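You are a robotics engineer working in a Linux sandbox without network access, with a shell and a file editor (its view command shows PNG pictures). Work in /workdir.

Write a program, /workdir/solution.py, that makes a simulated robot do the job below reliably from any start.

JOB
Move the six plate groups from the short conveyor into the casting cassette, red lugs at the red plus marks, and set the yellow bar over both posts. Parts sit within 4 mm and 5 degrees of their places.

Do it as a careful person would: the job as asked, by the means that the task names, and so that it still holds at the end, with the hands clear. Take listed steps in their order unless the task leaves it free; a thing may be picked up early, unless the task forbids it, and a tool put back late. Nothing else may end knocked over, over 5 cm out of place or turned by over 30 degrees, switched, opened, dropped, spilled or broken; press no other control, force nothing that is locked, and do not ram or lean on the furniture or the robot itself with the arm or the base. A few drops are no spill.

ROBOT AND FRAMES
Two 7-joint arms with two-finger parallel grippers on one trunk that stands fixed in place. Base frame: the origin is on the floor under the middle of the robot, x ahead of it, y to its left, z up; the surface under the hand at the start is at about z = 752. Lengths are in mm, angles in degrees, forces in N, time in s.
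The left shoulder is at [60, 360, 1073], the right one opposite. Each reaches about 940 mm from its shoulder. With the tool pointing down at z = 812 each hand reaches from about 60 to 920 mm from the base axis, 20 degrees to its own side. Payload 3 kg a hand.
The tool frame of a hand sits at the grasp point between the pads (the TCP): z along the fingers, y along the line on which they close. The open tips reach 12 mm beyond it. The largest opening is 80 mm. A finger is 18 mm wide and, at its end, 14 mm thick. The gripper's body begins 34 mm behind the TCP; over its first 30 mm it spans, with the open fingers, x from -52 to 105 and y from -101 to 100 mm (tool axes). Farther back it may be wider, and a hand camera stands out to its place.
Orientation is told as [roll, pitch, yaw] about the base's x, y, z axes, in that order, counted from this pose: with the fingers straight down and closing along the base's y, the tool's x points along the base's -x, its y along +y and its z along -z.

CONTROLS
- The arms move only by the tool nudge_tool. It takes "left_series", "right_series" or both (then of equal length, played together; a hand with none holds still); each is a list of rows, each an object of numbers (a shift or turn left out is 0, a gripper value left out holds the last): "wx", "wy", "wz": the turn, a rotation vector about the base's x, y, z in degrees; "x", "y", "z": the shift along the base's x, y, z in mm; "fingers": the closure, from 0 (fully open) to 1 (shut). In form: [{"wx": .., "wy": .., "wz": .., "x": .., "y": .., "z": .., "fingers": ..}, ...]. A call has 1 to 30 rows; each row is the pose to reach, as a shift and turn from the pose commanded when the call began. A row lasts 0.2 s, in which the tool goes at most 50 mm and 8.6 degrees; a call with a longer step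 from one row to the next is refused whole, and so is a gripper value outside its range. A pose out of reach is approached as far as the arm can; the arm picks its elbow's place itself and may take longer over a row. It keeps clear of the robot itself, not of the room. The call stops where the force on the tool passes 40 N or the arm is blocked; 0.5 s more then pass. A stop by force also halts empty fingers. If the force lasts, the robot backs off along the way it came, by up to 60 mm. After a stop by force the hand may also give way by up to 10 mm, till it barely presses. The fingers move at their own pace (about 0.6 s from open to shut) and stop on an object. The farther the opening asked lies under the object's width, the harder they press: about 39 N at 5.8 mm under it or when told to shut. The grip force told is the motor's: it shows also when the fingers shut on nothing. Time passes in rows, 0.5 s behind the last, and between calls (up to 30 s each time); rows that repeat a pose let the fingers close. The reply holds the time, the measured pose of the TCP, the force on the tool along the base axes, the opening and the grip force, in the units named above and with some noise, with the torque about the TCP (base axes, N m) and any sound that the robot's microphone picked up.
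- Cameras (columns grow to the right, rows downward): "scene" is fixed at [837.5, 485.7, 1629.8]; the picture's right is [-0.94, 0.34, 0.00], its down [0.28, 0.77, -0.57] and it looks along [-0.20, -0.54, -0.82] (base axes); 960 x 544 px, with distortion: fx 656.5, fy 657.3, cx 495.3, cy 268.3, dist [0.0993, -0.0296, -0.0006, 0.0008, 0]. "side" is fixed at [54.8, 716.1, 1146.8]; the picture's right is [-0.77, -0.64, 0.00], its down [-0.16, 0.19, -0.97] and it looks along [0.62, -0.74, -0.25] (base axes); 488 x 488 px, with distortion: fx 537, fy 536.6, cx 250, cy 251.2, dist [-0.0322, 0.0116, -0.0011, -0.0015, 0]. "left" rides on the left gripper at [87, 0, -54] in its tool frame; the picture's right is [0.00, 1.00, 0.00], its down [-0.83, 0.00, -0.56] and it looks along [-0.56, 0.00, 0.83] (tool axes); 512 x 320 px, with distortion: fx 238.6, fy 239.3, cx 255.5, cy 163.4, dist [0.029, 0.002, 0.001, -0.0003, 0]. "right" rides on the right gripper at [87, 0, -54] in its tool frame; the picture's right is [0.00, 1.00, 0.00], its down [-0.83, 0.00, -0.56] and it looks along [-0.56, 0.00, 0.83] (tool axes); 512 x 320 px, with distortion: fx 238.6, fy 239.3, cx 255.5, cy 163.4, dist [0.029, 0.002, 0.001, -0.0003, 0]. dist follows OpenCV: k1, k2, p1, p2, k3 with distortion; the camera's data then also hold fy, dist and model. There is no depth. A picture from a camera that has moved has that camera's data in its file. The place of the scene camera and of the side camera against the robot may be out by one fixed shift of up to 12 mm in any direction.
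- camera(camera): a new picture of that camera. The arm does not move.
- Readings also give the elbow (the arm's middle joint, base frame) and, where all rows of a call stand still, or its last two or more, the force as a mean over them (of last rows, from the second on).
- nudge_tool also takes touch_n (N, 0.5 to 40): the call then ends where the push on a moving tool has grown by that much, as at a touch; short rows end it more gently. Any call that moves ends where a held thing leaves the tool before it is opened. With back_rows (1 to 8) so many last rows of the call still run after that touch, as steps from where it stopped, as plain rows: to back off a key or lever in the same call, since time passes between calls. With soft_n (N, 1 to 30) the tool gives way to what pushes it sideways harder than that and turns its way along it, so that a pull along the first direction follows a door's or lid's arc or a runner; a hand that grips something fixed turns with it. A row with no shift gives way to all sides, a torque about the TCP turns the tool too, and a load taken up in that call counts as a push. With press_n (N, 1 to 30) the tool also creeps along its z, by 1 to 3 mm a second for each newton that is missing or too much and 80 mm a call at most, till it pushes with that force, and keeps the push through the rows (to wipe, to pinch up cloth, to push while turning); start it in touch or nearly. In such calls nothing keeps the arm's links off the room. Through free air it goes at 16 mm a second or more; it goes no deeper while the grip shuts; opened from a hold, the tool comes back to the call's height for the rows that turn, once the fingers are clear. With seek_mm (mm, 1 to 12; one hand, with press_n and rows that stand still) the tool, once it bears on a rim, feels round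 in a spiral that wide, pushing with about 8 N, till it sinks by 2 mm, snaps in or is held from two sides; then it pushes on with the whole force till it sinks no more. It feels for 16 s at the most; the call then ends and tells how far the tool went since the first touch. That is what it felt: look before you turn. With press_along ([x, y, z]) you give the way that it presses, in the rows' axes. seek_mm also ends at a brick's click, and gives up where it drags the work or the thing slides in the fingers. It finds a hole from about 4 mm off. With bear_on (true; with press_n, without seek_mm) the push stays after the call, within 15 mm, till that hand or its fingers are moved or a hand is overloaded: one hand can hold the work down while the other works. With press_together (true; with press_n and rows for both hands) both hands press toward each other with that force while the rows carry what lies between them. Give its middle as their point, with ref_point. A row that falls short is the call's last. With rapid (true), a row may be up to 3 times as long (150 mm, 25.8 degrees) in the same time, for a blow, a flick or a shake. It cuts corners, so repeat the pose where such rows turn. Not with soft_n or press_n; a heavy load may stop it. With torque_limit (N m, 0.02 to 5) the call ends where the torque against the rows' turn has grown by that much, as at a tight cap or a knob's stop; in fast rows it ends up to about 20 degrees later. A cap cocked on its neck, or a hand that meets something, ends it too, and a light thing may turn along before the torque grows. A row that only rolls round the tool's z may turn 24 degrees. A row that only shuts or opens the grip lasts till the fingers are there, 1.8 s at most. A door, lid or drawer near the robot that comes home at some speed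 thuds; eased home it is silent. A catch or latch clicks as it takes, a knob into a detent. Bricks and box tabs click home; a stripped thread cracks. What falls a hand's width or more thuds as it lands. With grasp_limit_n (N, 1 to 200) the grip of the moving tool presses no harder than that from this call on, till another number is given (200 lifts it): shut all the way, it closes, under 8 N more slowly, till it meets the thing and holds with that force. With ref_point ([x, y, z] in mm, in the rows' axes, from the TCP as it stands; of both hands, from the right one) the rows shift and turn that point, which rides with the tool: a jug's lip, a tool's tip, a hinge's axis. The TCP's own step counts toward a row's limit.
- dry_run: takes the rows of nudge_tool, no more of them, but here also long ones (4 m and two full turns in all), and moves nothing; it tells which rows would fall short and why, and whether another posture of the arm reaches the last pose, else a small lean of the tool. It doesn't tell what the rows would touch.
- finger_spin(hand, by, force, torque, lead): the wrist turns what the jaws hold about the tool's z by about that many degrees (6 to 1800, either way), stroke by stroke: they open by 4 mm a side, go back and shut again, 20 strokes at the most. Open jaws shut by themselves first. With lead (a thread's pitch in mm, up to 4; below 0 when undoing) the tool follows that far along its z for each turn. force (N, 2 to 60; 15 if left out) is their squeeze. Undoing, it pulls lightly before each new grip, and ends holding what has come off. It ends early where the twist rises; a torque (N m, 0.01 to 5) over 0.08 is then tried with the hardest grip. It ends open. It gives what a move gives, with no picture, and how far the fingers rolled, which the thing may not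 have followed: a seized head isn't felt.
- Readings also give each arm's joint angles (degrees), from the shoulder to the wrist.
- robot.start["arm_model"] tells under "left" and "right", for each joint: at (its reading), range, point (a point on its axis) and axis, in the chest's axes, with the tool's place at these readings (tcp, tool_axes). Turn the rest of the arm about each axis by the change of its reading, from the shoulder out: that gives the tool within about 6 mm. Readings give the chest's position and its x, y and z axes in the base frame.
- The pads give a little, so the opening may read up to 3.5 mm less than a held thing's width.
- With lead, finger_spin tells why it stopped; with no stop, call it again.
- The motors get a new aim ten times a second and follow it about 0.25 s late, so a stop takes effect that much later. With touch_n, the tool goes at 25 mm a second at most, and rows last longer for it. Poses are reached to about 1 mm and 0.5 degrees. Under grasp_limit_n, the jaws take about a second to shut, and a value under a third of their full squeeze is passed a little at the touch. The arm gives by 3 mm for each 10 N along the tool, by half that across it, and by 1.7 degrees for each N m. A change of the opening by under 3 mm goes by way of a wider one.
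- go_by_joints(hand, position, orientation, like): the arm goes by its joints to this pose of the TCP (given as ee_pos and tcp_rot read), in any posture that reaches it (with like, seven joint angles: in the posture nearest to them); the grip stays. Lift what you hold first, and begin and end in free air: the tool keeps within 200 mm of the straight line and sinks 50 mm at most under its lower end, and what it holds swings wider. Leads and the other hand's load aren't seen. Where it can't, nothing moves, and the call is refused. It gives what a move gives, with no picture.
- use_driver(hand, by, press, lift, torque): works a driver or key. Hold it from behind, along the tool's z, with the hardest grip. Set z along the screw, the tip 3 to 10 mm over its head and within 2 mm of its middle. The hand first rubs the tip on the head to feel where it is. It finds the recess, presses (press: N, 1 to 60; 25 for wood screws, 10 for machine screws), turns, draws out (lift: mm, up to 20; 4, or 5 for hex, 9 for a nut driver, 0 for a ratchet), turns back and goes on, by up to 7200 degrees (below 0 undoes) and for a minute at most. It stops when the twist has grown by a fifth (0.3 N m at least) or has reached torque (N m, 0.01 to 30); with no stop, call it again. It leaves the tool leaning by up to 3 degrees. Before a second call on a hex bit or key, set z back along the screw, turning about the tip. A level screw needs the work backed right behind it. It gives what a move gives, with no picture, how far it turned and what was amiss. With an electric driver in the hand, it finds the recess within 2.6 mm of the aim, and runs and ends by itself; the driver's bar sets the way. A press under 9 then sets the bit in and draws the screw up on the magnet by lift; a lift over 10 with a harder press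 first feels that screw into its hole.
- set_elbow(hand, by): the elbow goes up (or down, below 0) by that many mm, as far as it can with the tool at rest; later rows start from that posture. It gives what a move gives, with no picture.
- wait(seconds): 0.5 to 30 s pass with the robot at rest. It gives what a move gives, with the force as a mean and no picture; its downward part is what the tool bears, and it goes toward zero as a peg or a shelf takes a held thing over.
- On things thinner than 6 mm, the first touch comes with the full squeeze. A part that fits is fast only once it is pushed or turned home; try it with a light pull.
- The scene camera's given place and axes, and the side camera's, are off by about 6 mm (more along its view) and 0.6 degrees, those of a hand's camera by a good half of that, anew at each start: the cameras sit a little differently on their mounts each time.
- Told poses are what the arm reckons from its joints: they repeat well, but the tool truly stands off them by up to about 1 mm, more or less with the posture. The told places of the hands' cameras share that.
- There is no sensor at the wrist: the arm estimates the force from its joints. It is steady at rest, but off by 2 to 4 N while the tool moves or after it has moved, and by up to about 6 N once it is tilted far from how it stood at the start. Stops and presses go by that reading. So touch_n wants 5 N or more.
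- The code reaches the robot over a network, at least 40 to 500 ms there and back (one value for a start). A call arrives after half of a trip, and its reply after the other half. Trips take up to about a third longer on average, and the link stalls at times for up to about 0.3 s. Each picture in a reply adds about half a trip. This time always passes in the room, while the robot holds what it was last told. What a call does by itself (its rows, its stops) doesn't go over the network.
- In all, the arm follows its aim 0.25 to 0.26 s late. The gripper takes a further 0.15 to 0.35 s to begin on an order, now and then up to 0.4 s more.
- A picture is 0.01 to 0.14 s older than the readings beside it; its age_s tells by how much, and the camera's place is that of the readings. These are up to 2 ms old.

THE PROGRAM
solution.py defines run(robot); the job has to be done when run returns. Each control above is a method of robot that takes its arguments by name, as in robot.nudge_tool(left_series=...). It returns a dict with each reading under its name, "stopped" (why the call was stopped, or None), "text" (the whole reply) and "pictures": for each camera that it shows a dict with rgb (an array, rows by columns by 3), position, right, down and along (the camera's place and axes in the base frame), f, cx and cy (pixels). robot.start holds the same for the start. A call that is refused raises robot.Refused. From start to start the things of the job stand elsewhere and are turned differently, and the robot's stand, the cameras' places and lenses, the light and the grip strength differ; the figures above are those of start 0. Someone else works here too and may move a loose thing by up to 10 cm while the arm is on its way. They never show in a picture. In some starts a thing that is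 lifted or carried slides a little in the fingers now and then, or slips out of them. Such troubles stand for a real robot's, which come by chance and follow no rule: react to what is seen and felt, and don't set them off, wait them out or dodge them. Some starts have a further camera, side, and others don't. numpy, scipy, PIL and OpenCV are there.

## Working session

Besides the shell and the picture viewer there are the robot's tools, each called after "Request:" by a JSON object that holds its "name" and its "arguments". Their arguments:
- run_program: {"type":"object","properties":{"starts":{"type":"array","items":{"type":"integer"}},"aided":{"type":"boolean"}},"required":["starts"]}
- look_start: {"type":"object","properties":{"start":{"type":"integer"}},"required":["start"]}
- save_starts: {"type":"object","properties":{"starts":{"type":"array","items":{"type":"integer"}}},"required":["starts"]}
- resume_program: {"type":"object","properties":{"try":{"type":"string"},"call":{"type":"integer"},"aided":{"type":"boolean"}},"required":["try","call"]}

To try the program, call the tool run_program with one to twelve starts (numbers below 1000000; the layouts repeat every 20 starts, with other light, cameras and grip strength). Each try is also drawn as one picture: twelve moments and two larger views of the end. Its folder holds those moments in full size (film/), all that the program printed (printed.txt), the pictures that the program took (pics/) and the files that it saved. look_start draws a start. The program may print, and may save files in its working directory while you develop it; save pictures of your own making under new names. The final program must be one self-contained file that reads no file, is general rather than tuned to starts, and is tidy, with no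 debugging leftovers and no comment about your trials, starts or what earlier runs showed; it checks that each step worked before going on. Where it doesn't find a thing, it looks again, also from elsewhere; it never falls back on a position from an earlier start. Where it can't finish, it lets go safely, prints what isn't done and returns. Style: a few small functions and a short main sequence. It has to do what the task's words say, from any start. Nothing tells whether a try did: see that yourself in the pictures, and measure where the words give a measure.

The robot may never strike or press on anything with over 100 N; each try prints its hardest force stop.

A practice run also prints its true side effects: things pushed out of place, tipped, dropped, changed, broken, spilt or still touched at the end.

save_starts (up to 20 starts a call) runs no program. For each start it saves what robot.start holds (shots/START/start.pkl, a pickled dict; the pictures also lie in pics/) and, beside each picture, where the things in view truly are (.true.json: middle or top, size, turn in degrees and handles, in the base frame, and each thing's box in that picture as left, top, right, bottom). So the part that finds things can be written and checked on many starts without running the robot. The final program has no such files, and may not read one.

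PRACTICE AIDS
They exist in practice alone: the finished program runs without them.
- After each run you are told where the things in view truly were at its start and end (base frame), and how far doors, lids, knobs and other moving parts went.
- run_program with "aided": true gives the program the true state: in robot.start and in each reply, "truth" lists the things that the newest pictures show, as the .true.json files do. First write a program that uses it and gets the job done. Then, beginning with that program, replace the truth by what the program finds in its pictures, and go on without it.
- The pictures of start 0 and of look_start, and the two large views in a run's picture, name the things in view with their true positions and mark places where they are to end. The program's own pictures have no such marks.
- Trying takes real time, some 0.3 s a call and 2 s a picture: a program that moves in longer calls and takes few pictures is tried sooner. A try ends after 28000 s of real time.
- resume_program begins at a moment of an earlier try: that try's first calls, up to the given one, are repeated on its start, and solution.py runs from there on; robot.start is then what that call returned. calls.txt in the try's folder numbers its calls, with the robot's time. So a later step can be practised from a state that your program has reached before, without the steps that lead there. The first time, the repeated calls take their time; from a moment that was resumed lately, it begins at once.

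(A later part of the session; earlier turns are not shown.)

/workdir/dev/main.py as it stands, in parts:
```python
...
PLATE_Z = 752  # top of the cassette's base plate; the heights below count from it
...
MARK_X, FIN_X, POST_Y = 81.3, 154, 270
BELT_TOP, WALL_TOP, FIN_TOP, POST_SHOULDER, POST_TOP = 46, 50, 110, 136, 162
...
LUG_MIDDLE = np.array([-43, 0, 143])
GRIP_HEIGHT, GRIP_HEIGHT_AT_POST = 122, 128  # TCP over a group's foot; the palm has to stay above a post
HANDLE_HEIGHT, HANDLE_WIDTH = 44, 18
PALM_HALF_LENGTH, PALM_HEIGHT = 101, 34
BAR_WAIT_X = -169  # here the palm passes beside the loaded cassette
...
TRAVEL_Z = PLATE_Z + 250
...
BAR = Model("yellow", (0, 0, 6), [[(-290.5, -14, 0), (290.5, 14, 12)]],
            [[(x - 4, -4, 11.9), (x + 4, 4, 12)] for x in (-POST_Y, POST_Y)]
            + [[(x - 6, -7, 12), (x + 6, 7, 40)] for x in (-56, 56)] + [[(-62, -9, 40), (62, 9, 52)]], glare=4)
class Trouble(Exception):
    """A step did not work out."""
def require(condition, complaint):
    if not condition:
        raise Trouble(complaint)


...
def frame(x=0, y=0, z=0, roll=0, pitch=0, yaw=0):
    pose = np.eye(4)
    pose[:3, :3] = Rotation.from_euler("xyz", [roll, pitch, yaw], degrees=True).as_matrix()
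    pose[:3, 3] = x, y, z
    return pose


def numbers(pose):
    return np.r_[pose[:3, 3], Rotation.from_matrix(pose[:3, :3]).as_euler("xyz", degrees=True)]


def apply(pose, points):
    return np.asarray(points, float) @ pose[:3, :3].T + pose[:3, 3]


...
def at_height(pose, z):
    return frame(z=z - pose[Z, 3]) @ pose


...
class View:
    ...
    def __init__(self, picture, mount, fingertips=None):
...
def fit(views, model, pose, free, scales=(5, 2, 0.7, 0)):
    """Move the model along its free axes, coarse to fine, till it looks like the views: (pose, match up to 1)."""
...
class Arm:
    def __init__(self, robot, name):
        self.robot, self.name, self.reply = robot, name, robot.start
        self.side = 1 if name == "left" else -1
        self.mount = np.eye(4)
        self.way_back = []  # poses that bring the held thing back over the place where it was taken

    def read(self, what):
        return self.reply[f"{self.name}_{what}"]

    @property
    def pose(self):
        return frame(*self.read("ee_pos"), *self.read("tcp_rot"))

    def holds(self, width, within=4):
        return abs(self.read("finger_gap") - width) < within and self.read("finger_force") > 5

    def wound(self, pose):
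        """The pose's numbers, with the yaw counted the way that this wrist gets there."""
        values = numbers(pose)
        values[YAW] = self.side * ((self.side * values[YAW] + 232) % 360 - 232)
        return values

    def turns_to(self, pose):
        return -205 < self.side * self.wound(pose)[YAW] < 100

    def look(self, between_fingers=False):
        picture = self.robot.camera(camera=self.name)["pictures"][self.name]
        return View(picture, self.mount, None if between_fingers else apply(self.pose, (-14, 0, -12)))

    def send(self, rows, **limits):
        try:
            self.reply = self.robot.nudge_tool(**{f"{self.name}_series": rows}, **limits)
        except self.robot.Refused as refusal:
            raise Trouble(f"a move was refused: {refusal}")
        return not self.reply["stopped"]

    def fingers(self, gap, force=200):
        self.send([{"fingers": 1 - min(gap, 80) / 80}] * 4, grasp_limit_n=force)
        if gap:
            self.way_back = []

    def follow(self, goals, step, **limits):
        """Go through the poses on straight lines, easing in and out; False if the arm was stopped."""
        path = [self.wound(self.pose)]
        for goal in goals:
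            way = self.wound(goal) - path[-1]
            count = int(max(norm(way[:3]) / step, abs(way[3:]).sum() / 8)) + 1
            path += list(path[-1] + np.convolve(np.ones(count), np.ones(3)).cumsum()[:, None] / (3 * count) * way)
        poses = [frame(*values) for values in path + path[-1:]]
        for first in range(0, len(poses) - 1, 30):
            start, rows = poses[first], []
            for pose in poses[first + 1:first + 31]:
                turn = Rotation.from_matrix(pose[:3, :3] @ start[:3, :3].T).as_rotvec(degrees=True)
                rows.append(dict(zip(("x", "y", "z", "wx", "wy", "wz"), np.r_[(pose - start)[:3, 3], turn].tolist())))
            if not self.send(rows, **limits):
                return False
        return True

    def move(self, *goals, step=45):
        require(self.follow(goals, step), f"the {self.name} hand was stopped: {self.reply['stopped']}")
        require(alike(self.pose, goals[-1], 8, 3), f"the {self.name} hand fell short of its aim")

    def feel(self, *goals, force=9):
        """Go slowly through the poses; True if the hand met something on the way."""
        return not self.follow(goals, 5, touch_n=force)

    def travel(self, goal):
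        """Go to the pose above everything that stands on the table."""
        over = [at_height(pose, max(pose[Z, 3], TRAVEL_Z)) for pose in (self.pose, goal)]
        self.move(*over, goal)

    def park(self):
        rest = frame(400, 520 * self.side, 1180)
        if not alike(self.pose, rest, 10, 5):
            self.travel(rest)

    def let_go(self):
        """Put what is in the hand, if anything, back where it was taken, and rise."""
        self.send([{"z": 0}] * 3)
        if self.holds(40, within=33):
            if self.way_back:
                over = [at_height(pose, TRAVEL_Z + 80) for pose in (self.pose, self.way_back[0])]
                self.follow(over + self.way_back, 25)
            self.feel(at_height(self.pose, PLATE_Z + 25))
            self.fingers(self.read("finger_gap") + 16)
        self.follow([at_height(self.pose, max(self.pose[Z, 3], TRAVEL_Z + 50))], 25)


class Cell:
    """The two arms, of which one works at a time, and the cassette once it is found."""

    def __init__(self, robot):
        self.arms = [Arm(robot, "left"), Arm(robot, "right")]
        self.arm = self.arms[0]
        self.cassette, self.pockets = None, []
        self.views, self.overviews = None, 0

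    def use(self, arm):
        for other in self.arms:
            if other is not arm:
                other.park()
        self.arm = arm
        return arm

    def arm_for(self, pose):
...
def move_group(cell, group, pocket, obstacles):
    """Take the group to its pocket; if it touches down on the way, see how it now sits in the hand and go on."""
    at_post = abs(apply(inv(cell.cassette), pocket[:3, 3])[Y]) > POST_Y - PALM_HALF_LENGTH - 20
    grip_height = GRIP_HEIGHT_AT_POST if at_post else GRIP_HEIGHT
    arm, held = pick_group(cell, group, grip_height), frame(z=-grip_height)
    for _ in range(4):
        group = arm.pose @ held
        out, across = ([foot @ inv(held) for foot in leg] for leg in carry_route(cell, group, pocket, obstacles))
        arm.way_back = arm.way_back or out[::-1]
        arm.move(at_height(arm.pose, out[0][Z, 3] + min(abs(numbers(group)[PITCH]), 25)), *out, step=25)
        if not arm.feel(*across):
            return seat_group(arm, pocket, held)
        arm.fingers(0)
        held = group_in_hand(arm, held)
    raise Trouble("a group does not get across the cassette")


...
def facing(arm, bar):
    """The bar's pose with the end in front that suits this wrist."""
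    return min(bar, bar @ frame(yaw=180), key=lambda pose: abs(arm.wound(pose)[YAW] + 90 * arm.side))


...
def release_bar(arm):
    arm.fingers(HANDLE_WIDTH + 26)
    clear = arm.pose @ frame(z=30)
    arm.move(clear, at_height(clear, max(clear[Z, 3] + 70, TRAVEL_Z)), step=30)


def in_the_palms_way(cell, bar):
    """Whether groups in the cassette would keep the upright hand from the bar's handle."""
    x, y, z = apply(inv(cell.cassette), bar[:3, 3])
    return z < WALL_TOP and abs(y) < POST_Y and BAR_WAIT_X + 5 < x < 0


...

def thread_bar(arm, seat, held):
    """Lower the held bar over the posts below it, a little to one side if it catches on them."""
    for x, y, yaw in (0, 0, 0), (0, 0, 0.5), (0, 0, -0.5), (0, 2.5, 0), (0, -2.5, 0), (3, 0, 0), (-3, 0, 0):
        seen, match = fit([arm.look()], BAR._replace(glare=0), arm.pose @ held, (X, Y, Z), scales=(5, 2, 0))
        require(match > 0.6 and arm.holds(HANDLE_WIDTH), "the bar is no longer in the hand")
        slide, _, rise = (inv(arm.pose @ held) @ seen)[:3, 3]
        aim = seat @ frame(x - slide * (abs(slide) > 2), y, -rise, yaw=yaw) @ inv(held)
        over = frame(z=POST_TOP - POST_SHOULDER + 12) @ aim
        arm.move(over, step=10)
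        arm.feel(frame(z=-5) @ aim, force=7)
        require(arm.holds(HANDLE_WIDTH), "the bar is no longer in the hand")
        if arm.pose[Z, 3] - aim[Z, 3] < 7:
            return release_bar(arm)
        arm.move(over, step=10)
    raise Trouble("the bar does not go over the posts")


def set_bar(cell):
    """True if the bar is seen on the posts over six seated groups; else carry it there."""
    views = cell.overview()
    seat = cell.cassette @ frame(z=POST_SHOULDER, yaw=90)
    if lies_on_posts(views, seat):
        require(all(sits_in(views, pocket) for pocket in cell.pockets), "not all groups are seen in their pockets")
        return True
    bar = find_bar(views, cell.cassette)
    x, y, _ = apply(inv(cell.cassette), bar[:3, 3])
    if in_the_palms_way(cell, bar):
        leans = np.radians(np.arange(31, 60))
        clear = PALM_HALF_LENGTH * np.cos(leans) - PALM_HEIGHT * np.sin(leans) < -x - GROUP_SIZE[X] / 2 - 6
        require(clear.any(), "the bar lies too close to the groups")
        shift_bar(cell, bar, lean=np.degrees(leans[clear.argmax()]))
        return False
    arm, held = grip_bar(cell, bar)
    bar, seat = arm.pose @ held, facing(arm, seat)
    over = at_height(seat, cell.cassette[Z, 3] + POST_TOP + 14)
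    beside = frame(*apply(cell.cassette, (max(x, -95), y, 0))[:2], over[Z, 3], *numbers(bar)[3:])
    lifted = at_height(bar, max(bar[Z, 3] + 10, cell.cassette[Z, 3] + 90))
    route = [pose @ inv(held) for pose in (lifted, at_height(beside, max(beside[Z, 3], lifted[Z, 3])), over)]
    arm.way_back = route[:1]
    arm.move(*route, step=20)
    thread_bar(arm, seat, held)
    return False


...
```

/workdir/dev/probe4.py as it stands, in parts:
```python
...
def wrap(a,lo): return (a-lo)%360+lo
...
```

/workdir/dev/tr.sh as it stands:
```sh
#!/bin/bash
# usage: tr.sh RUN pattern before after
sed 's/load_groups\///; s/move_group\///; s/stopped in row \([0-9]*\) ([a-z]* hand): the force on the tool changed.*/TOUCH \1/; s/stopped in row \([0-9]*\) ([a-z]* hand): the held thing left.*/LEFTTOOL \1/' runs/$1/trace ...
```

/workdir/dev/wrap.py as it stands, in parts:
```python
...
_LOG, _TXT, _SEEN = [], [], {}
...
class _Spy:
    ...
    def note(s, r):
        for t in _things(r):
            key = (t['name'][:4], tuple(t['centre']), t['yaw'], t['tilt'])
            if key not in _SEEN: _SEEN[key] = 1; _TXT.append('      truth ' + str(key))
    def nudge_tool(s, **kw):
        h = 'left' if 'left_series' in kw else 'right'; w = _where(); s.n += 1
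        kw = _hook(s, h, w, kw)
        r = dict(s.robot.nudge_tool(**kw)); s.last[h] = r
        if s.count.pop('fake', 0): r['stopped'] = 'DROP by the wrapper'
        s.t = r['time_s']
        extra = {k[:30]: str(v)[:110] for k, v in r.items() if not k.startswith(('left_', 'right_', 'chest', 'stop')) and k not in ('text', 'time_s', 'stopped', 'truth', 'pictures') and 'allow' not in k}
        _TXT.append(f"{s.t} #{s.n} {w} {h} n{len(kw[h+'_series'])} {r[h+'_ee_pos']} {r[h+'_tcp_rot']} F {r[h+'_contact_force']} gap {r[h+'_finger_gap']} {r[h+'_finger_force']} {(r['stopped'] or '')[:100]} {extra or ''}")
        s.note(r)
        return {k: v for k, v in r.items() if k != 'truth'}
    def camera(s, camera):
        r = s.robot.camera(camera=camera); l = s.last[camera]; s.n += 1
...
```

```bash
cd /workdir && cp dev/main.py dev/main_v026.py && python - <<'E'
import re
p='dev/main.py'; s=open(p).read()
def rep(a,b):
    global s
    assert s.count(a)==1,(s.count(a),a)
    s=s.replace(a,b)
rep("HANDLE_HEIGHT, HANDLE_WIDTH = 44, 18\n","BAR_WIDTH, HANDLE_HEIGHT, HANDLE_WIDTH = 28, 44, 18\n")
rep("""        self.way_back = []  # poses that bring the held thing back over the place where it was taken
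""","""        self.way_back = []  # poses that bring the held thing over a place where it can be put down
""")
rep('''    def send(self, rows, **limits):
        try:
            self.reply = self.robot.nudge_tool(**{f"{self.name}_series": rows}, **limits)
        except self.robot.Refused as refusal:
            raise Trouble(f"a move was refused: {refusal}")
        return not self.reply["stopped"]
''','''    def send(self, rows, helpers=(), **limits):
        """Play the rows, on the helping arms too; False if they were stopped."""
        arms = self, *helpers
        try:
            reply = self.robot.nudge_tool(**{f"{arm.name}_series": rows for arm in arms}, **limits)
        except self.robot.Refused as refusal:
            raise Trouble(f"a move was refused: {refusal}")
        for arm in arms:
            arm.reply = reply
        return not reply["stopped"]
''')
rep("""    def follow(self, goals, step, **limits):""","""    def follow(self, goals, step, **options):""")
rep("""            if not self.send(rows, **limits):""","""            if not self.send(rows, **options):""")
rep('''        """Put what is in the hand, if anything, back where it was taken, and rise."""''','''        """Put down what is in the hand, if anything, and rise."""''')
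rep('''                over = [at_height(pose, TRAVEL_Z + 80) for pose in (self.pose, self.way_back[0])]
                self.follow(over + self.way_back, 25)
            self.feel(at_height(self.pose, PLATE_Z + 25))
''','''                self.follow([at_height(self.pose, self.way_back[0][Z, 3]), *self.way_back], 25)
            self.feel(at_height(self.pose, PLATE_Z + 20))
''')
rep('''    """The two arms, of which one works at a time, and the cassette once it is found."""''','''    """The two arms, of which one leads at a time, and the cassette once it is found."""''')
rep('''    def use(self, arm):
        for other in self.arms:
            if other is not arm:
                other.park()
        self.arm = arm
        return arm
''','''    @property
    def other_arm(self):
        return self.arms[self.arm is self.arms[0]]

    def use(self, arm):
        self.arm = arm
        self.other_arm.park()
        return arm
''')
rep("""        arm.way_back = arm.way_back or out[::-1]
""","""        arm.way_back = arm.way_back or [at_height(out[-1], TRAVEL_Z + 80), *out[::-1]]
""")
rep('''        require(match > 0.6 and arm.holds(HANDLE_WIDTH), "the bar is no longer in the hand")
        slide, _, rise = (inv(arm.pose @ held) @ seen)[:3, 3]
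''','''        slide, _, rise = (inv(arm.pose @ held) @ seen)[:3, 3] * (match > 0.8)
''')
rep('''def thread_bar(arm, seat, held):''','''def carry_with_both(cell, held, goal):
    """Carry the bar toward the goal with the other hand on its end, so that it can't tumble if the handle slips."""
    arm, helper = cell.arm, cell.other_arm
    x, y, _ = apply(inv(cell.cassette), arm.pose[:3, 3])
    raised = facing(arm, cell.cassette @ frame(min(x, BAR_WAIT_X), y, 12, yaw=90)) @ inv(held)
    bar_end = held @ frame(POST_Y - 30, 0, 8, yaw=180)
    helper.fingers(BAR_WIDTH + 22)
    helper.travel(frame(z=40) @ raised @ bar_end)
    arm.move(frame(z=10) @ arm.pose, raised, step=10)
    helper.feel(raised @ bar_end)
    helper.fingers(0)
    if helper.holds(BAR_WIDTH):
        arm.follow([at_height(raised, goal[Z, 3]), goal], 20, helpers=[helper])
    if arm.holds(HANDLE_WIDTH):
        return release_bar(helper)
    release_bar(arm)
    over_groups = apply(inv(cell.cassette), helper.pose[:3, 3])[X] > LUG_MIDDLE[X]
    helper.way_back = [at_height((goal if over_groups else raised) @ bar_end, helper.pose[Z, 3])]
    cell.arm = helper
    raise Trouble("the bar's handle slipped out of the fingers")


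def thread_bar(arm, seat, held):''')
rep("""    x, y, _ = apply(inv(cell.cassette), bar[:3, 3])
    if in_the_palms_way(cell, bar):
        leans""","""    x, _, z = apply(inv(cell.cassette), bar[:3, 3])
    if in_the_palms_way(cell, bar):
        leans""")
rep('''    bar, seat = arm.pose @ held, facing(arm, seat)
    over = at_height(seat, cell.cassette[Z, 3] + POST_TOP + 14)
    beside = frame(*apply(cell.cassette, (max(x, -95), y, 0))[:2], over[Z, 3], *numbers(bar)[3:])
    lifted = at_height(bar, max(bar[Z, 3] + 10, cell.cassette[Z, 3] + 90))
    route = [pose @ inv(held) for pose in (lifted, at_height(beside, max(beside[Z, 3], lifted[Z, 3])), over)]
    arm.way_back = route[:1]
    arm.move(*route, step=20)
    thread_bar(arm, seat, held)
''','''    seat = facing(arm, seat)
    over = at_height(seat, cell.cassette[Z, 3] + POST_TOP + 14) @ inv(held)
    arm.way_back = [at_height(arm.pose, over[Z, 3])]
    if z < WALL_TOP:
        carry_with_both(cell, held, over)
    arm.move(at_height(arm.pose, over[Z, 3]), over, step=20)
    thread_bar(arm, seat, held)
''')
open(p,'w').write(s)

p='dev/wrap.py'; s=open(p).read()
rep("""        r = dict(s.robot.nudge_tool(**kw)); s.last[h] = r
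""","""        r = dict(s.robot.nudge_tool(**kw)); s.last[h] = r
        both = 'left_series' in kw and 'right_series' in kw
        if both: s.last['right'] = r
""")
rep("""        s.note(r)
        return {k: v for k, v in r.items() if k != 'truth'}
    def camera""","""        if both: _TXT.append(f"      with right {r['right_ee_pos']} {r['right_tcp_rot']} F {r['right_contact_force']} gap {r['right_finger_gap']} {r['right_finger_force']}")
        s.note(r)
        return {k: v for k, v in r.items() if k != 'truth'}
    def camera""")
open(p,'w').write(s)
E
diff dev/main_v026.py dev/main.py | head -150; awk 'length>120' dev/main.py
```

```text
27c27
< HANDLE_HEIGHT, HANDLE_WIDTH = 44, 18
---
> BAR_WIDTH, HANDLE_HEIGHT, HANDLE_WIDTH = 28, 44, 18
363c363
<         self.way_back = []  # poses that bring the held thing back over the place where it was taken
---
>         self.way_back = []  # poses that bring the held thing over a place where it can be put down
388c388,390
<     def send(self, rows, **limits):
---
>     def send(self, rows, helpers=(), **limits):
>         """Play the rows, on the helping arms too; False if they were stopped."""
>         arms = self, *helpers
390c392
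<             self.reply = self.robot.nudge_tool(**{f"{self.name}_series": rows}, **limits)
---
>             reply = self.robot.nudge_tool(**{f"{arm.name}_series": rows for arm in arms}, **limits)
393c395,397
<         return not self.reply["stopped"]
---
>         for arm in arms:
>             arm.reply = reply
>         return not reply["stopped"]
400c404
<     def follow(self, goals, step, **limits):
---
>     def follow(self, goals, step, **options):
413c417
<             if not self.send(rows, **limits):
---
>             if not self.send(rows, **options):
436c440
<         """Put what is in the hand, if anything, back where it was taken, and rise."""
---
>         """Put down what is in the hand, if anything, and rise."""
440,442c444,445
<                 over = [at_height(pose, TRAVEL_Z + 80) for pose in (self.pose, self.way_back[0])]
<                 self.follow(over + self.way_back, 25)
<             self.feel(at_height(self.pose, PLATE_Z + 25))
---
>                 self.follow([at_height(self.pose, self.way_back[0][Z, 3]), *self.way_back], 25)
>             self.feel(at_height(self.pose, PLATE_Z + 20))
448c451
<     """The two arms, of which one works at a time, and the cassette once it is found."""
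---
>     """The two arms, of which one leads at a time, and the cassette once it is found."""
455a459,462
>     @property
>     def other_arm(self):
>         return self.arms[self.arm is self.arms[0]]
> 
457,459d463
<         for other in self.arms:
<             if other is not arm:
<                 other.park()
460a465
>         self.other_arm.park()
592c597
<         arm.way_back = arm.way_back or out[::-1]
---
>         arm.way_back = arm.way_back or [at_height(out[-1], TRAVEL_Z + 80), *out[::-1]]
699a705,726
> def carry_with_both(cell, held, goal):
>     """Carry the bar toward the goal with the other hand on its end, so that it can't tumble if the handle slips."""
>     arm, helper = cell.arm, cell.other_arm
>     x, y, _ = apply(inv(cell.cassette), arm.pose[:3, 3])
>     raised = facing(arm, cell.cassette @ frame(min(x, BAR_WAIT_X), y, 12, yaw=90)) @ inv(held)
>     bar_end = held @ frame(POST_Y - 30, 0, 8, yaw=180)
>     helper.fingers(BAR_WIDTH + 22)
>     helper.travel(frame(z=40) @ raised @ bar_end)
>     arm.move(frame(z=10) @ arm.pose, raised, step=10)
>     helper.feel(raised @ bar_end)
>     helper.fingers(0)
>     if helper.holds(BAR_WIDTH):
>         arm.follow([at_height(raised, goal[Z, 3]), goal], 20, helpers=[helper])
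>     if arm.holds(HANDLE_WIDTH):
>         return release_bar(helper)
>     release_bar(arm)
>     over_groups = apply(inv(cell.cassette), helper.pose[:3, 3])[X] > LUG_MIDDLE[X]
>     helper.way_back = [at_height((goal if over_groups else raised) @ bar_end, helper.pose[Z, 3])]
>     cell.arm = helper
>     raise Trouble("the bar's handle slipped out of the fingers")
> 
> 
704,705c731
<         require(match > 0.6 and arm.holds(HANDLE_WIDTH), "the bar is no longer in the hand")
<         slide, _, rise = (inv(arm.pose @ held) @ seen)[:3, 3]
---
>         slide, _, rise = (inv(arm.pose @ held) @ seen)[:3, 3] * (match > 0.8)
725c751
<     x, y, _ = apply(inv(cell.cassette), bar[:3, 3])
---
>     x, _, z = apply(inv(cell.cassette), bar[:3, 3])
733,739c759,764
<     bar, seat = arm.pose @ held, facing(arm, seat)
<     over = at_height(seat, cell.cassette[Z, 3] + POST_TOP + 14)
<     beside = frame(*apply(cell.cassette, (max(x, -95), y, 0))[:2], over[Z, 3], *numbers(bar)[3:])
<     lifted = at_height(bar, max(bar[Z, 3] + 10, cell.cassette[Z, 3] + 90))
<     route = [pose @ inv(held) for pose in (lifted, at_height(beside, max(beside[Z, 3], lifted[Z, 3])), over)]
<     arm.way_back = route[:1]
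<     arm.move(*route, step=20)
---
>     seat = facing(arm, seat)
>     over = at_height(seat, cell.cassette[Z, 3] + POST_TOP + 14) @ inv(held)
>     arm.way_back = [at_height(arm.pose, over[Z, 3])]
>     if z < WALL_TOP:
>         carry_with_both(cell, held, over)
>     arm.move(at_height(arm.pose, over[Z, 3]), over, step=20)
```

```bash
cd /workdir && python - <<'E'
p='dev/main.py'; s=open(p).read()
def rep(a,b):
    global s
    assert s.count(a)==1,(s.count(a),a)
    s=s.replace(a,b)
rep('''    def __init__(self, robot, name):
        self.robot, self.name, self.reply = robot, name, robot.start
''','''    def __init__(self, robot, name, reply):
        self.robot, self.name, self.reply = robot, name, reply
''')
rep('''        arms = self, *helpers
        try:
            reply = self.robot.nudge_tool(**{f"{arm.name}_series": rows for arm in arms}, **limits)
        except self.robot.Refused as refusal:
            raise Trouble(f"a move was refused: {refusal}")
        for arm in arms:
            arm.reply = reply
        return not reply["stopped"]
''','''        series = {f"{arm.name}_series": rows for arm in (self, *helpers)}
        try:
            self.reply.update(self.robot.nudge_tool(**series, **limits))
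        except self.robot.Refused as refusal:
            raise Trouble(f"a move was refused: {refusal}")
        return not self.reply["stopped"]
''')
rep('''        self.arms = [Arm(robot, "left"), Arm(robot, "right")]
''','''        latest_reply = dict(robot.start)
        self.arms = [Arm(robot, name, latest_reply) for name in ("left", "right")]
''')
rep('''    @property
    def other_arm(self):
        return self.arms[self.arm is self.arms[0]]

    def use(self, arm):
        self.arm = arm
        self.other_arm.park()
        return arm
''','''    def other(self, arm):
        return self.arms[1 - self.arms.index(arm)]

    def use(self, arm):
        self.other(arm).park()
        self.arm = arm
        return arm
''')
rep("cell.arm, cell.other_arm","cell.arm, cell.other(cell.arm)")
rep('''        seen, match = fit([arm.look()], BAR._replace(glare=0)''','''        require(arm.holds(HANDLE_WIDTH), "the bar is no longer in the hand")
        seen, match = fit([arm.look()], BAR._replace(glare=0)''')
open(p,'w').write(s)
E
cat > dev/hook_bar.py <<'E'


def _hook(s, h, w, kw):
    """Open the handle hand at some row of the two-hand carry (first two carries)."""
    if not ('left_series' in kw and 'right_series' in kw): return kw
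    n = s.count['carry'] = s.count.get('carry', 0) + 1
    if n > 2: return kw
    a = 'left' if s.last['left']['left_finger_gap'] < 23 else 'right'; b = 'right' if a == 'left' else 'left'
    rows = kw[a + '_series']
    rng = s.count.setdefault('rng', np.random.default_rng(int(abs(s.start['left_ee_pos'][0]) * 10)))
    k = int(rng.integers(3, 15)) if n == 1 else int(rng.integers(14, len(rows) - 5))
    rows = [dict(r) for r in rows[:k + 4]]; rows += [dict(rows[-1]) for _ in range(3)]
    mine = [dict(r) for r in rows]
    mine[k]['fingers'] = 1 - 30 / 80; mine[k + 4]['fingers'] = 1
    _TXT.append(f'   DROP at row {k} {rows[k]}'); s.count['fake'] = 1
    return {a + '_series': mine, b + '_series': rows}
E
cat dev/main.py dev/wrap.py > solution.py; python -c "import solution"
```

```text
(no output)
```

Request:
{"name": "run_program", "arguments": {"starts": [1099,49,2,11], "aided": true}}

```text
start 1099: the program ran to its end; ended at 722 s after 253 calls; force stops 0; side effects: none; picture: runs/040_start1099/film.png
truly, at the start (base frame, mm): red-tipped plate group middle [665.0, 200.0, 873.0], turned 0.0 degrees; red-tipped plate group middle [665.0, 100.0, 873.0], turned 0.0 degrees; red-tipped plate group middle [665.0, 0.0, 873.0], turned 0.0 degrees; red-tipped plate group middle [665.0, -100.0, 873.0], turned 0.0 degrees; red-tipped plate group middle [665.0, -200.0, 873.0], turned 0.0 degrees; red-tipped plate group middle [665.0, -300.0, 873.0], turned 0.0 degrees; hold-down bar middle [338.0, -23.0, 766.0], turned -91.0 degrees; cell link middle [475.0, 445.0, 751.0], turned 0.0 degrees; cell link middle [475.0, 495.0, 751.0], turned 0.0 degrees; leaflet middle [870.0, -47.0, 1073.0], turned -90.0 degrees; motorcycle battery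 cover middle [595.0, 545.0, 753.0], turned -90.0 degrees; cell link middle [475.0, 545.0, 751.0], turned 0.0 degrees
truly, at the end (base frame, mm): red-tipped plate group middle [475.0, 150.0, 827.0], turned 0.0 degrees; red-tipped plate group middle [475.0, 69.0, 827.0], turned 180.0 degrees; red-tipped plate group middle [474.0, -9.0, 827.0], turned -1.0 degrees; red-tipped plate group middle [474.0, -90.0, 827.0], turned 179.0 degrees; red-tipped plate group middle [476.0, -170.0, 827.0], turned -1.0 degrees; red-tipped plate group middle [474.0, -251.0, 827.0], turned 180.0 degrees; hold-down bar middle [475.0, -50.0, 914.0], turned -90.0 degrees; push-in vent plug middle [380.0, 583.0, 758.0], turned -90.0 degrees; blue connector middle [355.0, -570.0, 756.0], turned 0.0 degrees; cell link middle [475.0, 495.0, 751.0], turned 0.0 degrees; cell link middle [475.0, 545.0, 751.0], turned 0.0 degrees; red connector middle [345.0, -625.0, 756.0], turned 0.0 degrees; blue lead middle [490.0, -572.0, 749.0]; cell link middle [475.0, 445.0, 751.0], turned 0.0 degrees; cell link middle [475.0, 595.0, 751.0], turned 0.0 degrees
Looking again: a group does not go into its pocket
Looking again: the bar's handle slipped out of the fingers
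Done: six groups sit in the cassette and the bar lies over both posts.
cpu 90 pictures 61

start 49: the program ran to its end; ended at 679 s after 204 calls; force stops 0; side effects: none; picture: runs/040_start49/film.png
truly, at the start (base frame, mm): red-tipped plate group middle [665.0, 150.0, 873.0], turned 0.0 degrees; red-tipped plate group middle [668.0, 50.0, 873.0], turned 3.0 degrees; red-tipped plate group middle [665.0, -50.0, 873.0], turned 0.0 degrees; red-tipped plate group middle [665.0, -150.0, 873.0], turned 0.0 degrees; red-tipped plate group middle [665.0, -250.0, 873.0], turned 0.0 degrees; red-tipped plate group middle [665.0, -350.0, 873.0], turned 0.0 degrees; hold-down bar middle [345.0, -39.0, 766.0], turned -89.0 degrees; leaflet middle [876.0, -100.0, 1073.0], turned -90.0 degrees
truly, at the end (base frame, mm): red-tipped plate group middle [476.0, 101.0, 827.0], turned 0.0 degrees; red-tipped plate group middle [475.0, 21.0, 827.0], turned 180.0 degrees; red-tipped plate group middle [475.0, -59.0, 827.0], turned 0.0 degrees; red-tipped plate group middle [476.0, -141.0, 827.0], turned -180.0 degrees; red-tipped plate group middle [475.0, -220.0, 827.0], turned 0.0 degrees; red-tipped plate group middle [476.0, -299.0, 827.0], turned 180.0 degrees; hold-down bar middle [476.0, -101.0, 914.0], turned -90.0 degrees; push-in vent plug middle [380.0, 533.0, 758.0], turned -90.0 degrees; blue connector middle [355.0, -620.0, 756.0], turned 0.0 degrees; cell link middle [475.0, 495.0, 751.0], turned 0.0 degrees; cell link middle [475.0, 545.0, 751.0], turned 0.0 degrees; cell link middle [475.0, 445.0, 751.0], turned 0.0 degrees; cell link middle [475.0, 595.0, 751.0], turned 0.0 degrees
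Looking again: not all six groups are to be seen
Looking again: not all six groups are to be seen
Done: six groups sit in the cassette and the bar lies over both posts.
cpu 136 pictures 54

start 2: the program ran to its end; ended at 569 s after 191 calls; force stops 1, the hardest at 40 N; side effects: none; picture: runs/040_start2/film.png
truly, at the start (base frame, mm): red-tipped plate group middle [615.0, 200.0, 873.0], turned 0.0 degrees; red-tipped plate group middle [615.0, 100.0, 873.0], turned 0.0 degrees; red-tipped plate group middle [618.0, 1.0, 873.0], turned 0.0 degrees; red-tipped plate group middle [614.0, -102.0, 873.0], turned 1.0 degrees; red-tipped plate group middle [615.0, -200.0, 873.0], turned 0.0 degrees; red-tipped plate group middle [611.0, -299.0, 873.0], turned -1.0 degrees; hold-down bar middle [271.0, -79.0, 766.0], turned -88.0 degrees; leaflet middle [826.0, -50.0, 1073.0], turned -90.0 degrees; motorcycle battery cover middle [545.0, 545.0, 753.0], turned -90.0 degrees
truly, at the end (base frame, mm): red-tipped plate group middle [424.0, 150.0, 827.0], turned 0.0 degrees; red-tipped plate group middle [426.0, 70.0, 827.0], turned 180.0 degrees; red-tipped plate group middle [424.0, -10.0, 827.0], turned 0.0 degrees; red-tipped plate group middle [425.0, -90.0, 827.0], turned 180.0 degrees; red-tipped plate group middle [425.0, -171.0, 827.0], turned 0.0 degrees; red-tipped plate group middle [424.0, -251.0, 827.0], turned 180.0 degrees; hold-down bar middle [425.0, -50.0, 914.0], turned -90.0 degrees; push-in vent plug middle [330.0, 582.0, 758.0], turned -90.0 degrees; cell link middle [425.0, 495.0, 751.0], turned 0.0 degrees; cell link middle [425.0, 545.0, 751.0], turned 0.0 degrees; blue connector middle [305.0, -570.0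, 756.0], turned 0.0 degrees; blue lead middle [440.0, -572.0, 749.0]; cell link middle [425.0, 445.0, 751.0], turned 0.0 degrees; cell link middle [425.0, 595.0, 751.0], turned 0.0 degrees; red lead middle [430.0, -627.0, 749.0]; red connector middle [295.0, -625.0, 756.0], turned 0.0 degrees
Looking again: the right hand was stopped: stopped in row 8 (right hand): the held thing left the tool; the commanded pose is now the measured one
Done: six groups sit in the cassette and the bar lies over both posts.
cpu 96 pictures 49

start 11: the program ran to its end; ended at 556 s after 190 calls; force stops 0; side effects: none; picture: runs/040_start11/film.png
truly, at the start (base frame, mm): red-tipped plate group middle [615.0, 150.0, 873.0], turned 0.0 degrees; red-tipped plate group middle [615.0, 50.0, 873.0], turned 0.0 degrees; red-tipped plate group middle [611.0, -48.0, 873.0], turned 1.0 degrees; red-tipped plate group middle [615.0, -150.0, 873.0], turned 0.0 degrees; red-tipped plate group middle [615.0, -250.0, 873.0], turned 0.0 degrees; red-tipped plate group middle [615.0, -350.0, 873.0], turned 0.0 degrees; hold-down bar middle [288.0, -110.0, 766.0], turned -90.0 degrees; leaflet middle [825.0, -98.0, 1073.0], turned -89.0 degrees; red connector middle [295.0, -675.0, 756.0], turned 0.0 degrees; blue connector middle [305.0, -620.0, 756.0], turned 0.0 degrees; red lead middle [430.0, -677.0, 749.0]; blue lead middle [440.0, -622.0, 749.0]; red connector middle [565.0, -675.0, 756.0], turned 180.0 degrees; blue connector middle [575.0, -620.0, 756.0], turned 180.0 degrees; cell link middle [425.0, 395.0, 751.0], turned 0.0 degrees
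truly, at the end (base frame, mm): red-tipped plate group middle [426.0, 101.0, 827.0], turned 0.0 degrees; red-tipped plate group middle [426.0, 20.0, 827.0], turned 180.0 degrees; red-tipped plate group middle [426.0, -60.0, 827.0], turned 0.0 degrees; red-tipped plate group middle [425.0, -140.0, 827.0], turned -180.0 degrees; red-tipped plate group middle [426.0, -220.0, 827.0], turned 0.0 degrees; red-tipped plate group middle [424.0, -300.0, 827.0], turned 180.0 degrees; hold-down bar middle [426.0, -99.0, 914.0], turned -90.0 degrees; push-in vent plug middle [330.0, 532.0, 758.0], turned -90.0 degrees; cell link middle [425.0, 495.0, 751.0], turned 0.0 degrees; cell link middle [425.0, 545.0, 751.0], turned 0.0 degrees; cell link middle [425.0, 445.0, 751.0], turned 0.0 degrees; cell link middle [425.0, 595.0, 751.0], turned 0.0 degrees; blue connector middle [305.0, -620.0, 756.0], turned 0.0 degrees; blue lead middle [440.0, -622.0, 749.0]; cell link middle [425.0, 395.0, 751.0], turned 0.0 degrees
Looking again: the right hand was stopped: stopped in row 11 (right hand): the held thing left the tool; the commanded pose is now the measured one
Done: six groups sit in the cassette and the bar lies over both posts.
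cpu 94 pictures 49
```

```bash
cd /workdir; dev/tr.sh 040_start1099 'carry_with_both|thread_bar|lies_on|let_go' 0 2 | grep -v "find_bar\|^--" | tail -80
```

```text
   fit set_bar/lies_on_posts/fit yellow 0.14 centre [469.5, -58.4, 929.5] [-10.4, -9.8, 90.0] moved [-4.1, 0.0, 16.2, -10.4, -9.8, 0.3]
571.5 #199 set_bar/carry_with_both left n4 [400.1, 519.9, 1179.8] [0.0, 0.1, 0.0] F [1.6, -2.5, 0.7] gap 50.0 0.0  
577.6 #200 set_bar/carry_with_both left n25 [305.7, 218.4, 812.4] [-0.1, 0.1, -90.5] F [2.7, -0.2, 1.1] gap 50.0 0.0  
580.0 #201 set_bar/carry_with_both right n9 [304.3, -22.2, 807.7] [0.0, 0.0, 89.5] F [0.6, 0.8, -3.6] gap 17.8 41.9  
      truth ('hold', (305.0, -22.0, 789.0), -91.0, 0)
583.1 #202 set_bar/carry_with_both left n12 [305.6, 217.7, 771.7] [0.0, 0.0, -90.0] F [1.2, 1.3, 1.1] gap 50.0 0.1  
584.9 #203 set_bar/carry_with_both left n4 [305.8, 217.8, 771.7] [0.0, 0.0, -90.0] F [0.8, -0.2, 1.3] gap 28.0 42.3  
      truth ('hold', (305.0, -22.0, 789.0), -90.0, 0)
588.3 #204 set_bar/carry_with_both left n23 [304.9, 219.0, 928.8] [-0.1, 0.9, -90.3] F [1.4, 0.1, -1.8] gap 28.0 41.7 LEFTTOOL 12
      with right [303.8, -21.8, 963.6] [0.0, 0.0, 89.4] F [-1.8, 0.1, -0.5] gap 0.0 31.9
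      truth ('hold', (303.0, -13.0, 862.0), -90.0, 20)
590.1 #205 set_bar/carry_with_both/release_bar right n4 [304.2, -21.7, 963.3] [0.1, 0.0, 89.4] F [-1.8, 0.0, -0.8] gap 43.8 0.1  
592.8 #206 set_bar/carry_with_both/release_bar right n10 [304.1, -22.1, 1063.7] [0.0, 0.0, 89.4] F [-0.7, 0.5, -1.6] gap 43.8 0.0  
594.0 #207  left n3 [305.2, 219.1, 928.5] [-0.2, 0.8, -90.4] F [2.7, -0.2, -1.6] gap 28.0 42.4  
596.1 #208  left n7 [304.6, 217.7, 928.3] [0.0, 0.7, -90.4] F [2.0, 0.4, -2.9] gap 28.0 41.7  
   fit set_bar/lies_on_posts/fit yellow 0.24 centre [473.4, -45.8, 936.0] [-5.1, 2.0, 88.8] moved [3.3, -1.5, 22.1, -5.1, 2.0, -0.9]
656.7 #229 set_bar/carry_with_both left n4 [400.0, 519.2, 1179.8] [0.2, 0.0, -0.1] F [1.0, 0.2, -0.4] gap 50.0 0.1  
662.4 #230 set_bar/carry_with_both left n25 [301.8, 220.8, 812.2] [0.1, 0.2, -90.3] F [1.1, -1.3, -1.4] gap 50.0 0.1  
      truth ('hold', (302.0, -20.0, 766.0), -91.0, 0)
664.8 #231 set_bar/carry_with_both right n9 [301.2, -19.9, 807.1] [-0.1, 0.1, 89.6] F [-1.6, 1.2, -5.4] gap 17.8 41.7  
      truth ('hold', (302.0, -20.0, 789.0), -90.0, 0)
667.9 #232 set_bar/carry_with_both left n12 [302.2, 220.6, 771.8] [-0.2, -0.1, -90.2] F [0.1, -1.6, 2.2] gap 50.0 0.0  
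      truth ('hold', (302.0, -20.0, 790.0), -90.0, 0)
669.7 #233 set_bar/carry_with_both left n4 [302.4, 220.7, 771.8] [-0.2, -0.2, -90.1] F [2.7, -0.2, -0.5] gap 28.0 42.5  
      truth ('hold', (302.0, -19.0, 790.0), -90.0, 0)
675.3 #234 set_bar/carry_with_both left n23 [475.1, 191.5, 937.2] [-0.1, 0.8, -90.0] F [2.3, 0.7, -1.0] gap 28.0 42.0  
      with right [473.8, -49.5, 972.6] [0.1, 0.1, 90.0] F [-3.4, 0.8, -3.1] gap 17.8 41.8
      truth ('hold', (475.0, -49.0, 954.0), -90.0, 0)
677.2 #235 set_bar/carry_with_both/release_bar left n4 [475.5, 190.3, 936.3] [-0.1, 0.1, -90.4] F [1.3, -1.1, 1.7] gap 43.8 0.0  
      truth ('hold', (475.0, -49.0, 953.0), -90.0, 1)
679.6 #236 set_bar/carry_with_both/release_bar left n9 [475.9, 189.8, 1036.4] [-0.1, 0.1, -90.4] F [1.2, -0.7, -0.9] gap 43.8 0.0  
681.7 #237 set_bar right n7 [474.3, -49.9, 972.3] [0.0, -0.2, 89.8] F [-1.1, 1.3, -4.9] gap 17.8 41.7  
      truth ('hold', (475.0, -49.0, 954.0), -90.0, 1)
681.7 #238 picture 56 set_bar/thread_bar
   fit set_bar/thread_bar/fit yellow 0.86 centre [473.1, -49.3, 954.1] [0.0, -0.2, 89.8] moved [0.6, 1.2, -0.2, 0.0, 0.0, -0.0]
683.5 #239 set_bar/thread_bar right n4 [474.2, -49.9, 970.1] [0.2, 0.3, 89.7] F [0.0, 1.9, -6.1] gap 17.8 42.1  
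      truth ('hold', (475.0, -50.0, 952.0), -90.0, 0)
686.4 #240 set_bar/thread_bar right n12 [474.3, -49.9, 932.0] [-0.2, 0.2, 89.7] F [0.4, 0.4, -3.0] gap 17.8 41.8 TOUCH 12
      truth ('hold', (475.0, -50.0, 914.0), -90.0, 0)
688.3 #241 set_bar/thread_bar/release_bar right n4 [474.3, -49.9, 932.0] [-0.2, 0.2, 89.7] F [-0.3, 0.8, 0.3] gap 43.8 0.1  
690.7 #242 set_bar/thread_bar/release_bar right n9 [473.8, -50.3, 1032.4] [-0.2, 0.2, 89.7] F [0.1, 1.2, -0.9] gap 43.8 0.0  
695.6 #243 set_bar left n21 [400.3, 519.8, 1179.9] [-0.1, 0.0, -0.1] F [2.3, -1.4, -0.4] gap 43.8 0.1  
700.6 #244 set_bar right n22 [534.0, -220.0, 1172.3] [-0.3, 8.1, -0.1] F [-0.2, 0.6, -0.5] gap 43.8 0.1  
   fit set_bar/lies_on_posts/fit yellow 0.86 centre [474.4, -49.0, 915.1] [-0.2, 0.1, 89.5] moved [1.0, -0.3, 1.0, -0.2, 0.1, -0.2]
   fit set_bar/sits_in/fit red 0.76 centre [471.7, -252.0, 827.1] [0.0, 0.0, -178.7] moved [1.6, 2.1, -0.4, 0.0, 0.0, 1.6]
   fit set_bar/sits_in/fit red 0.90 centre [474.6, -168.6, 830.5] [0.0, 0.0, -0.6] moved [0.9, 1.3, 3.0, 0.0, 0.0, -0.3]
```

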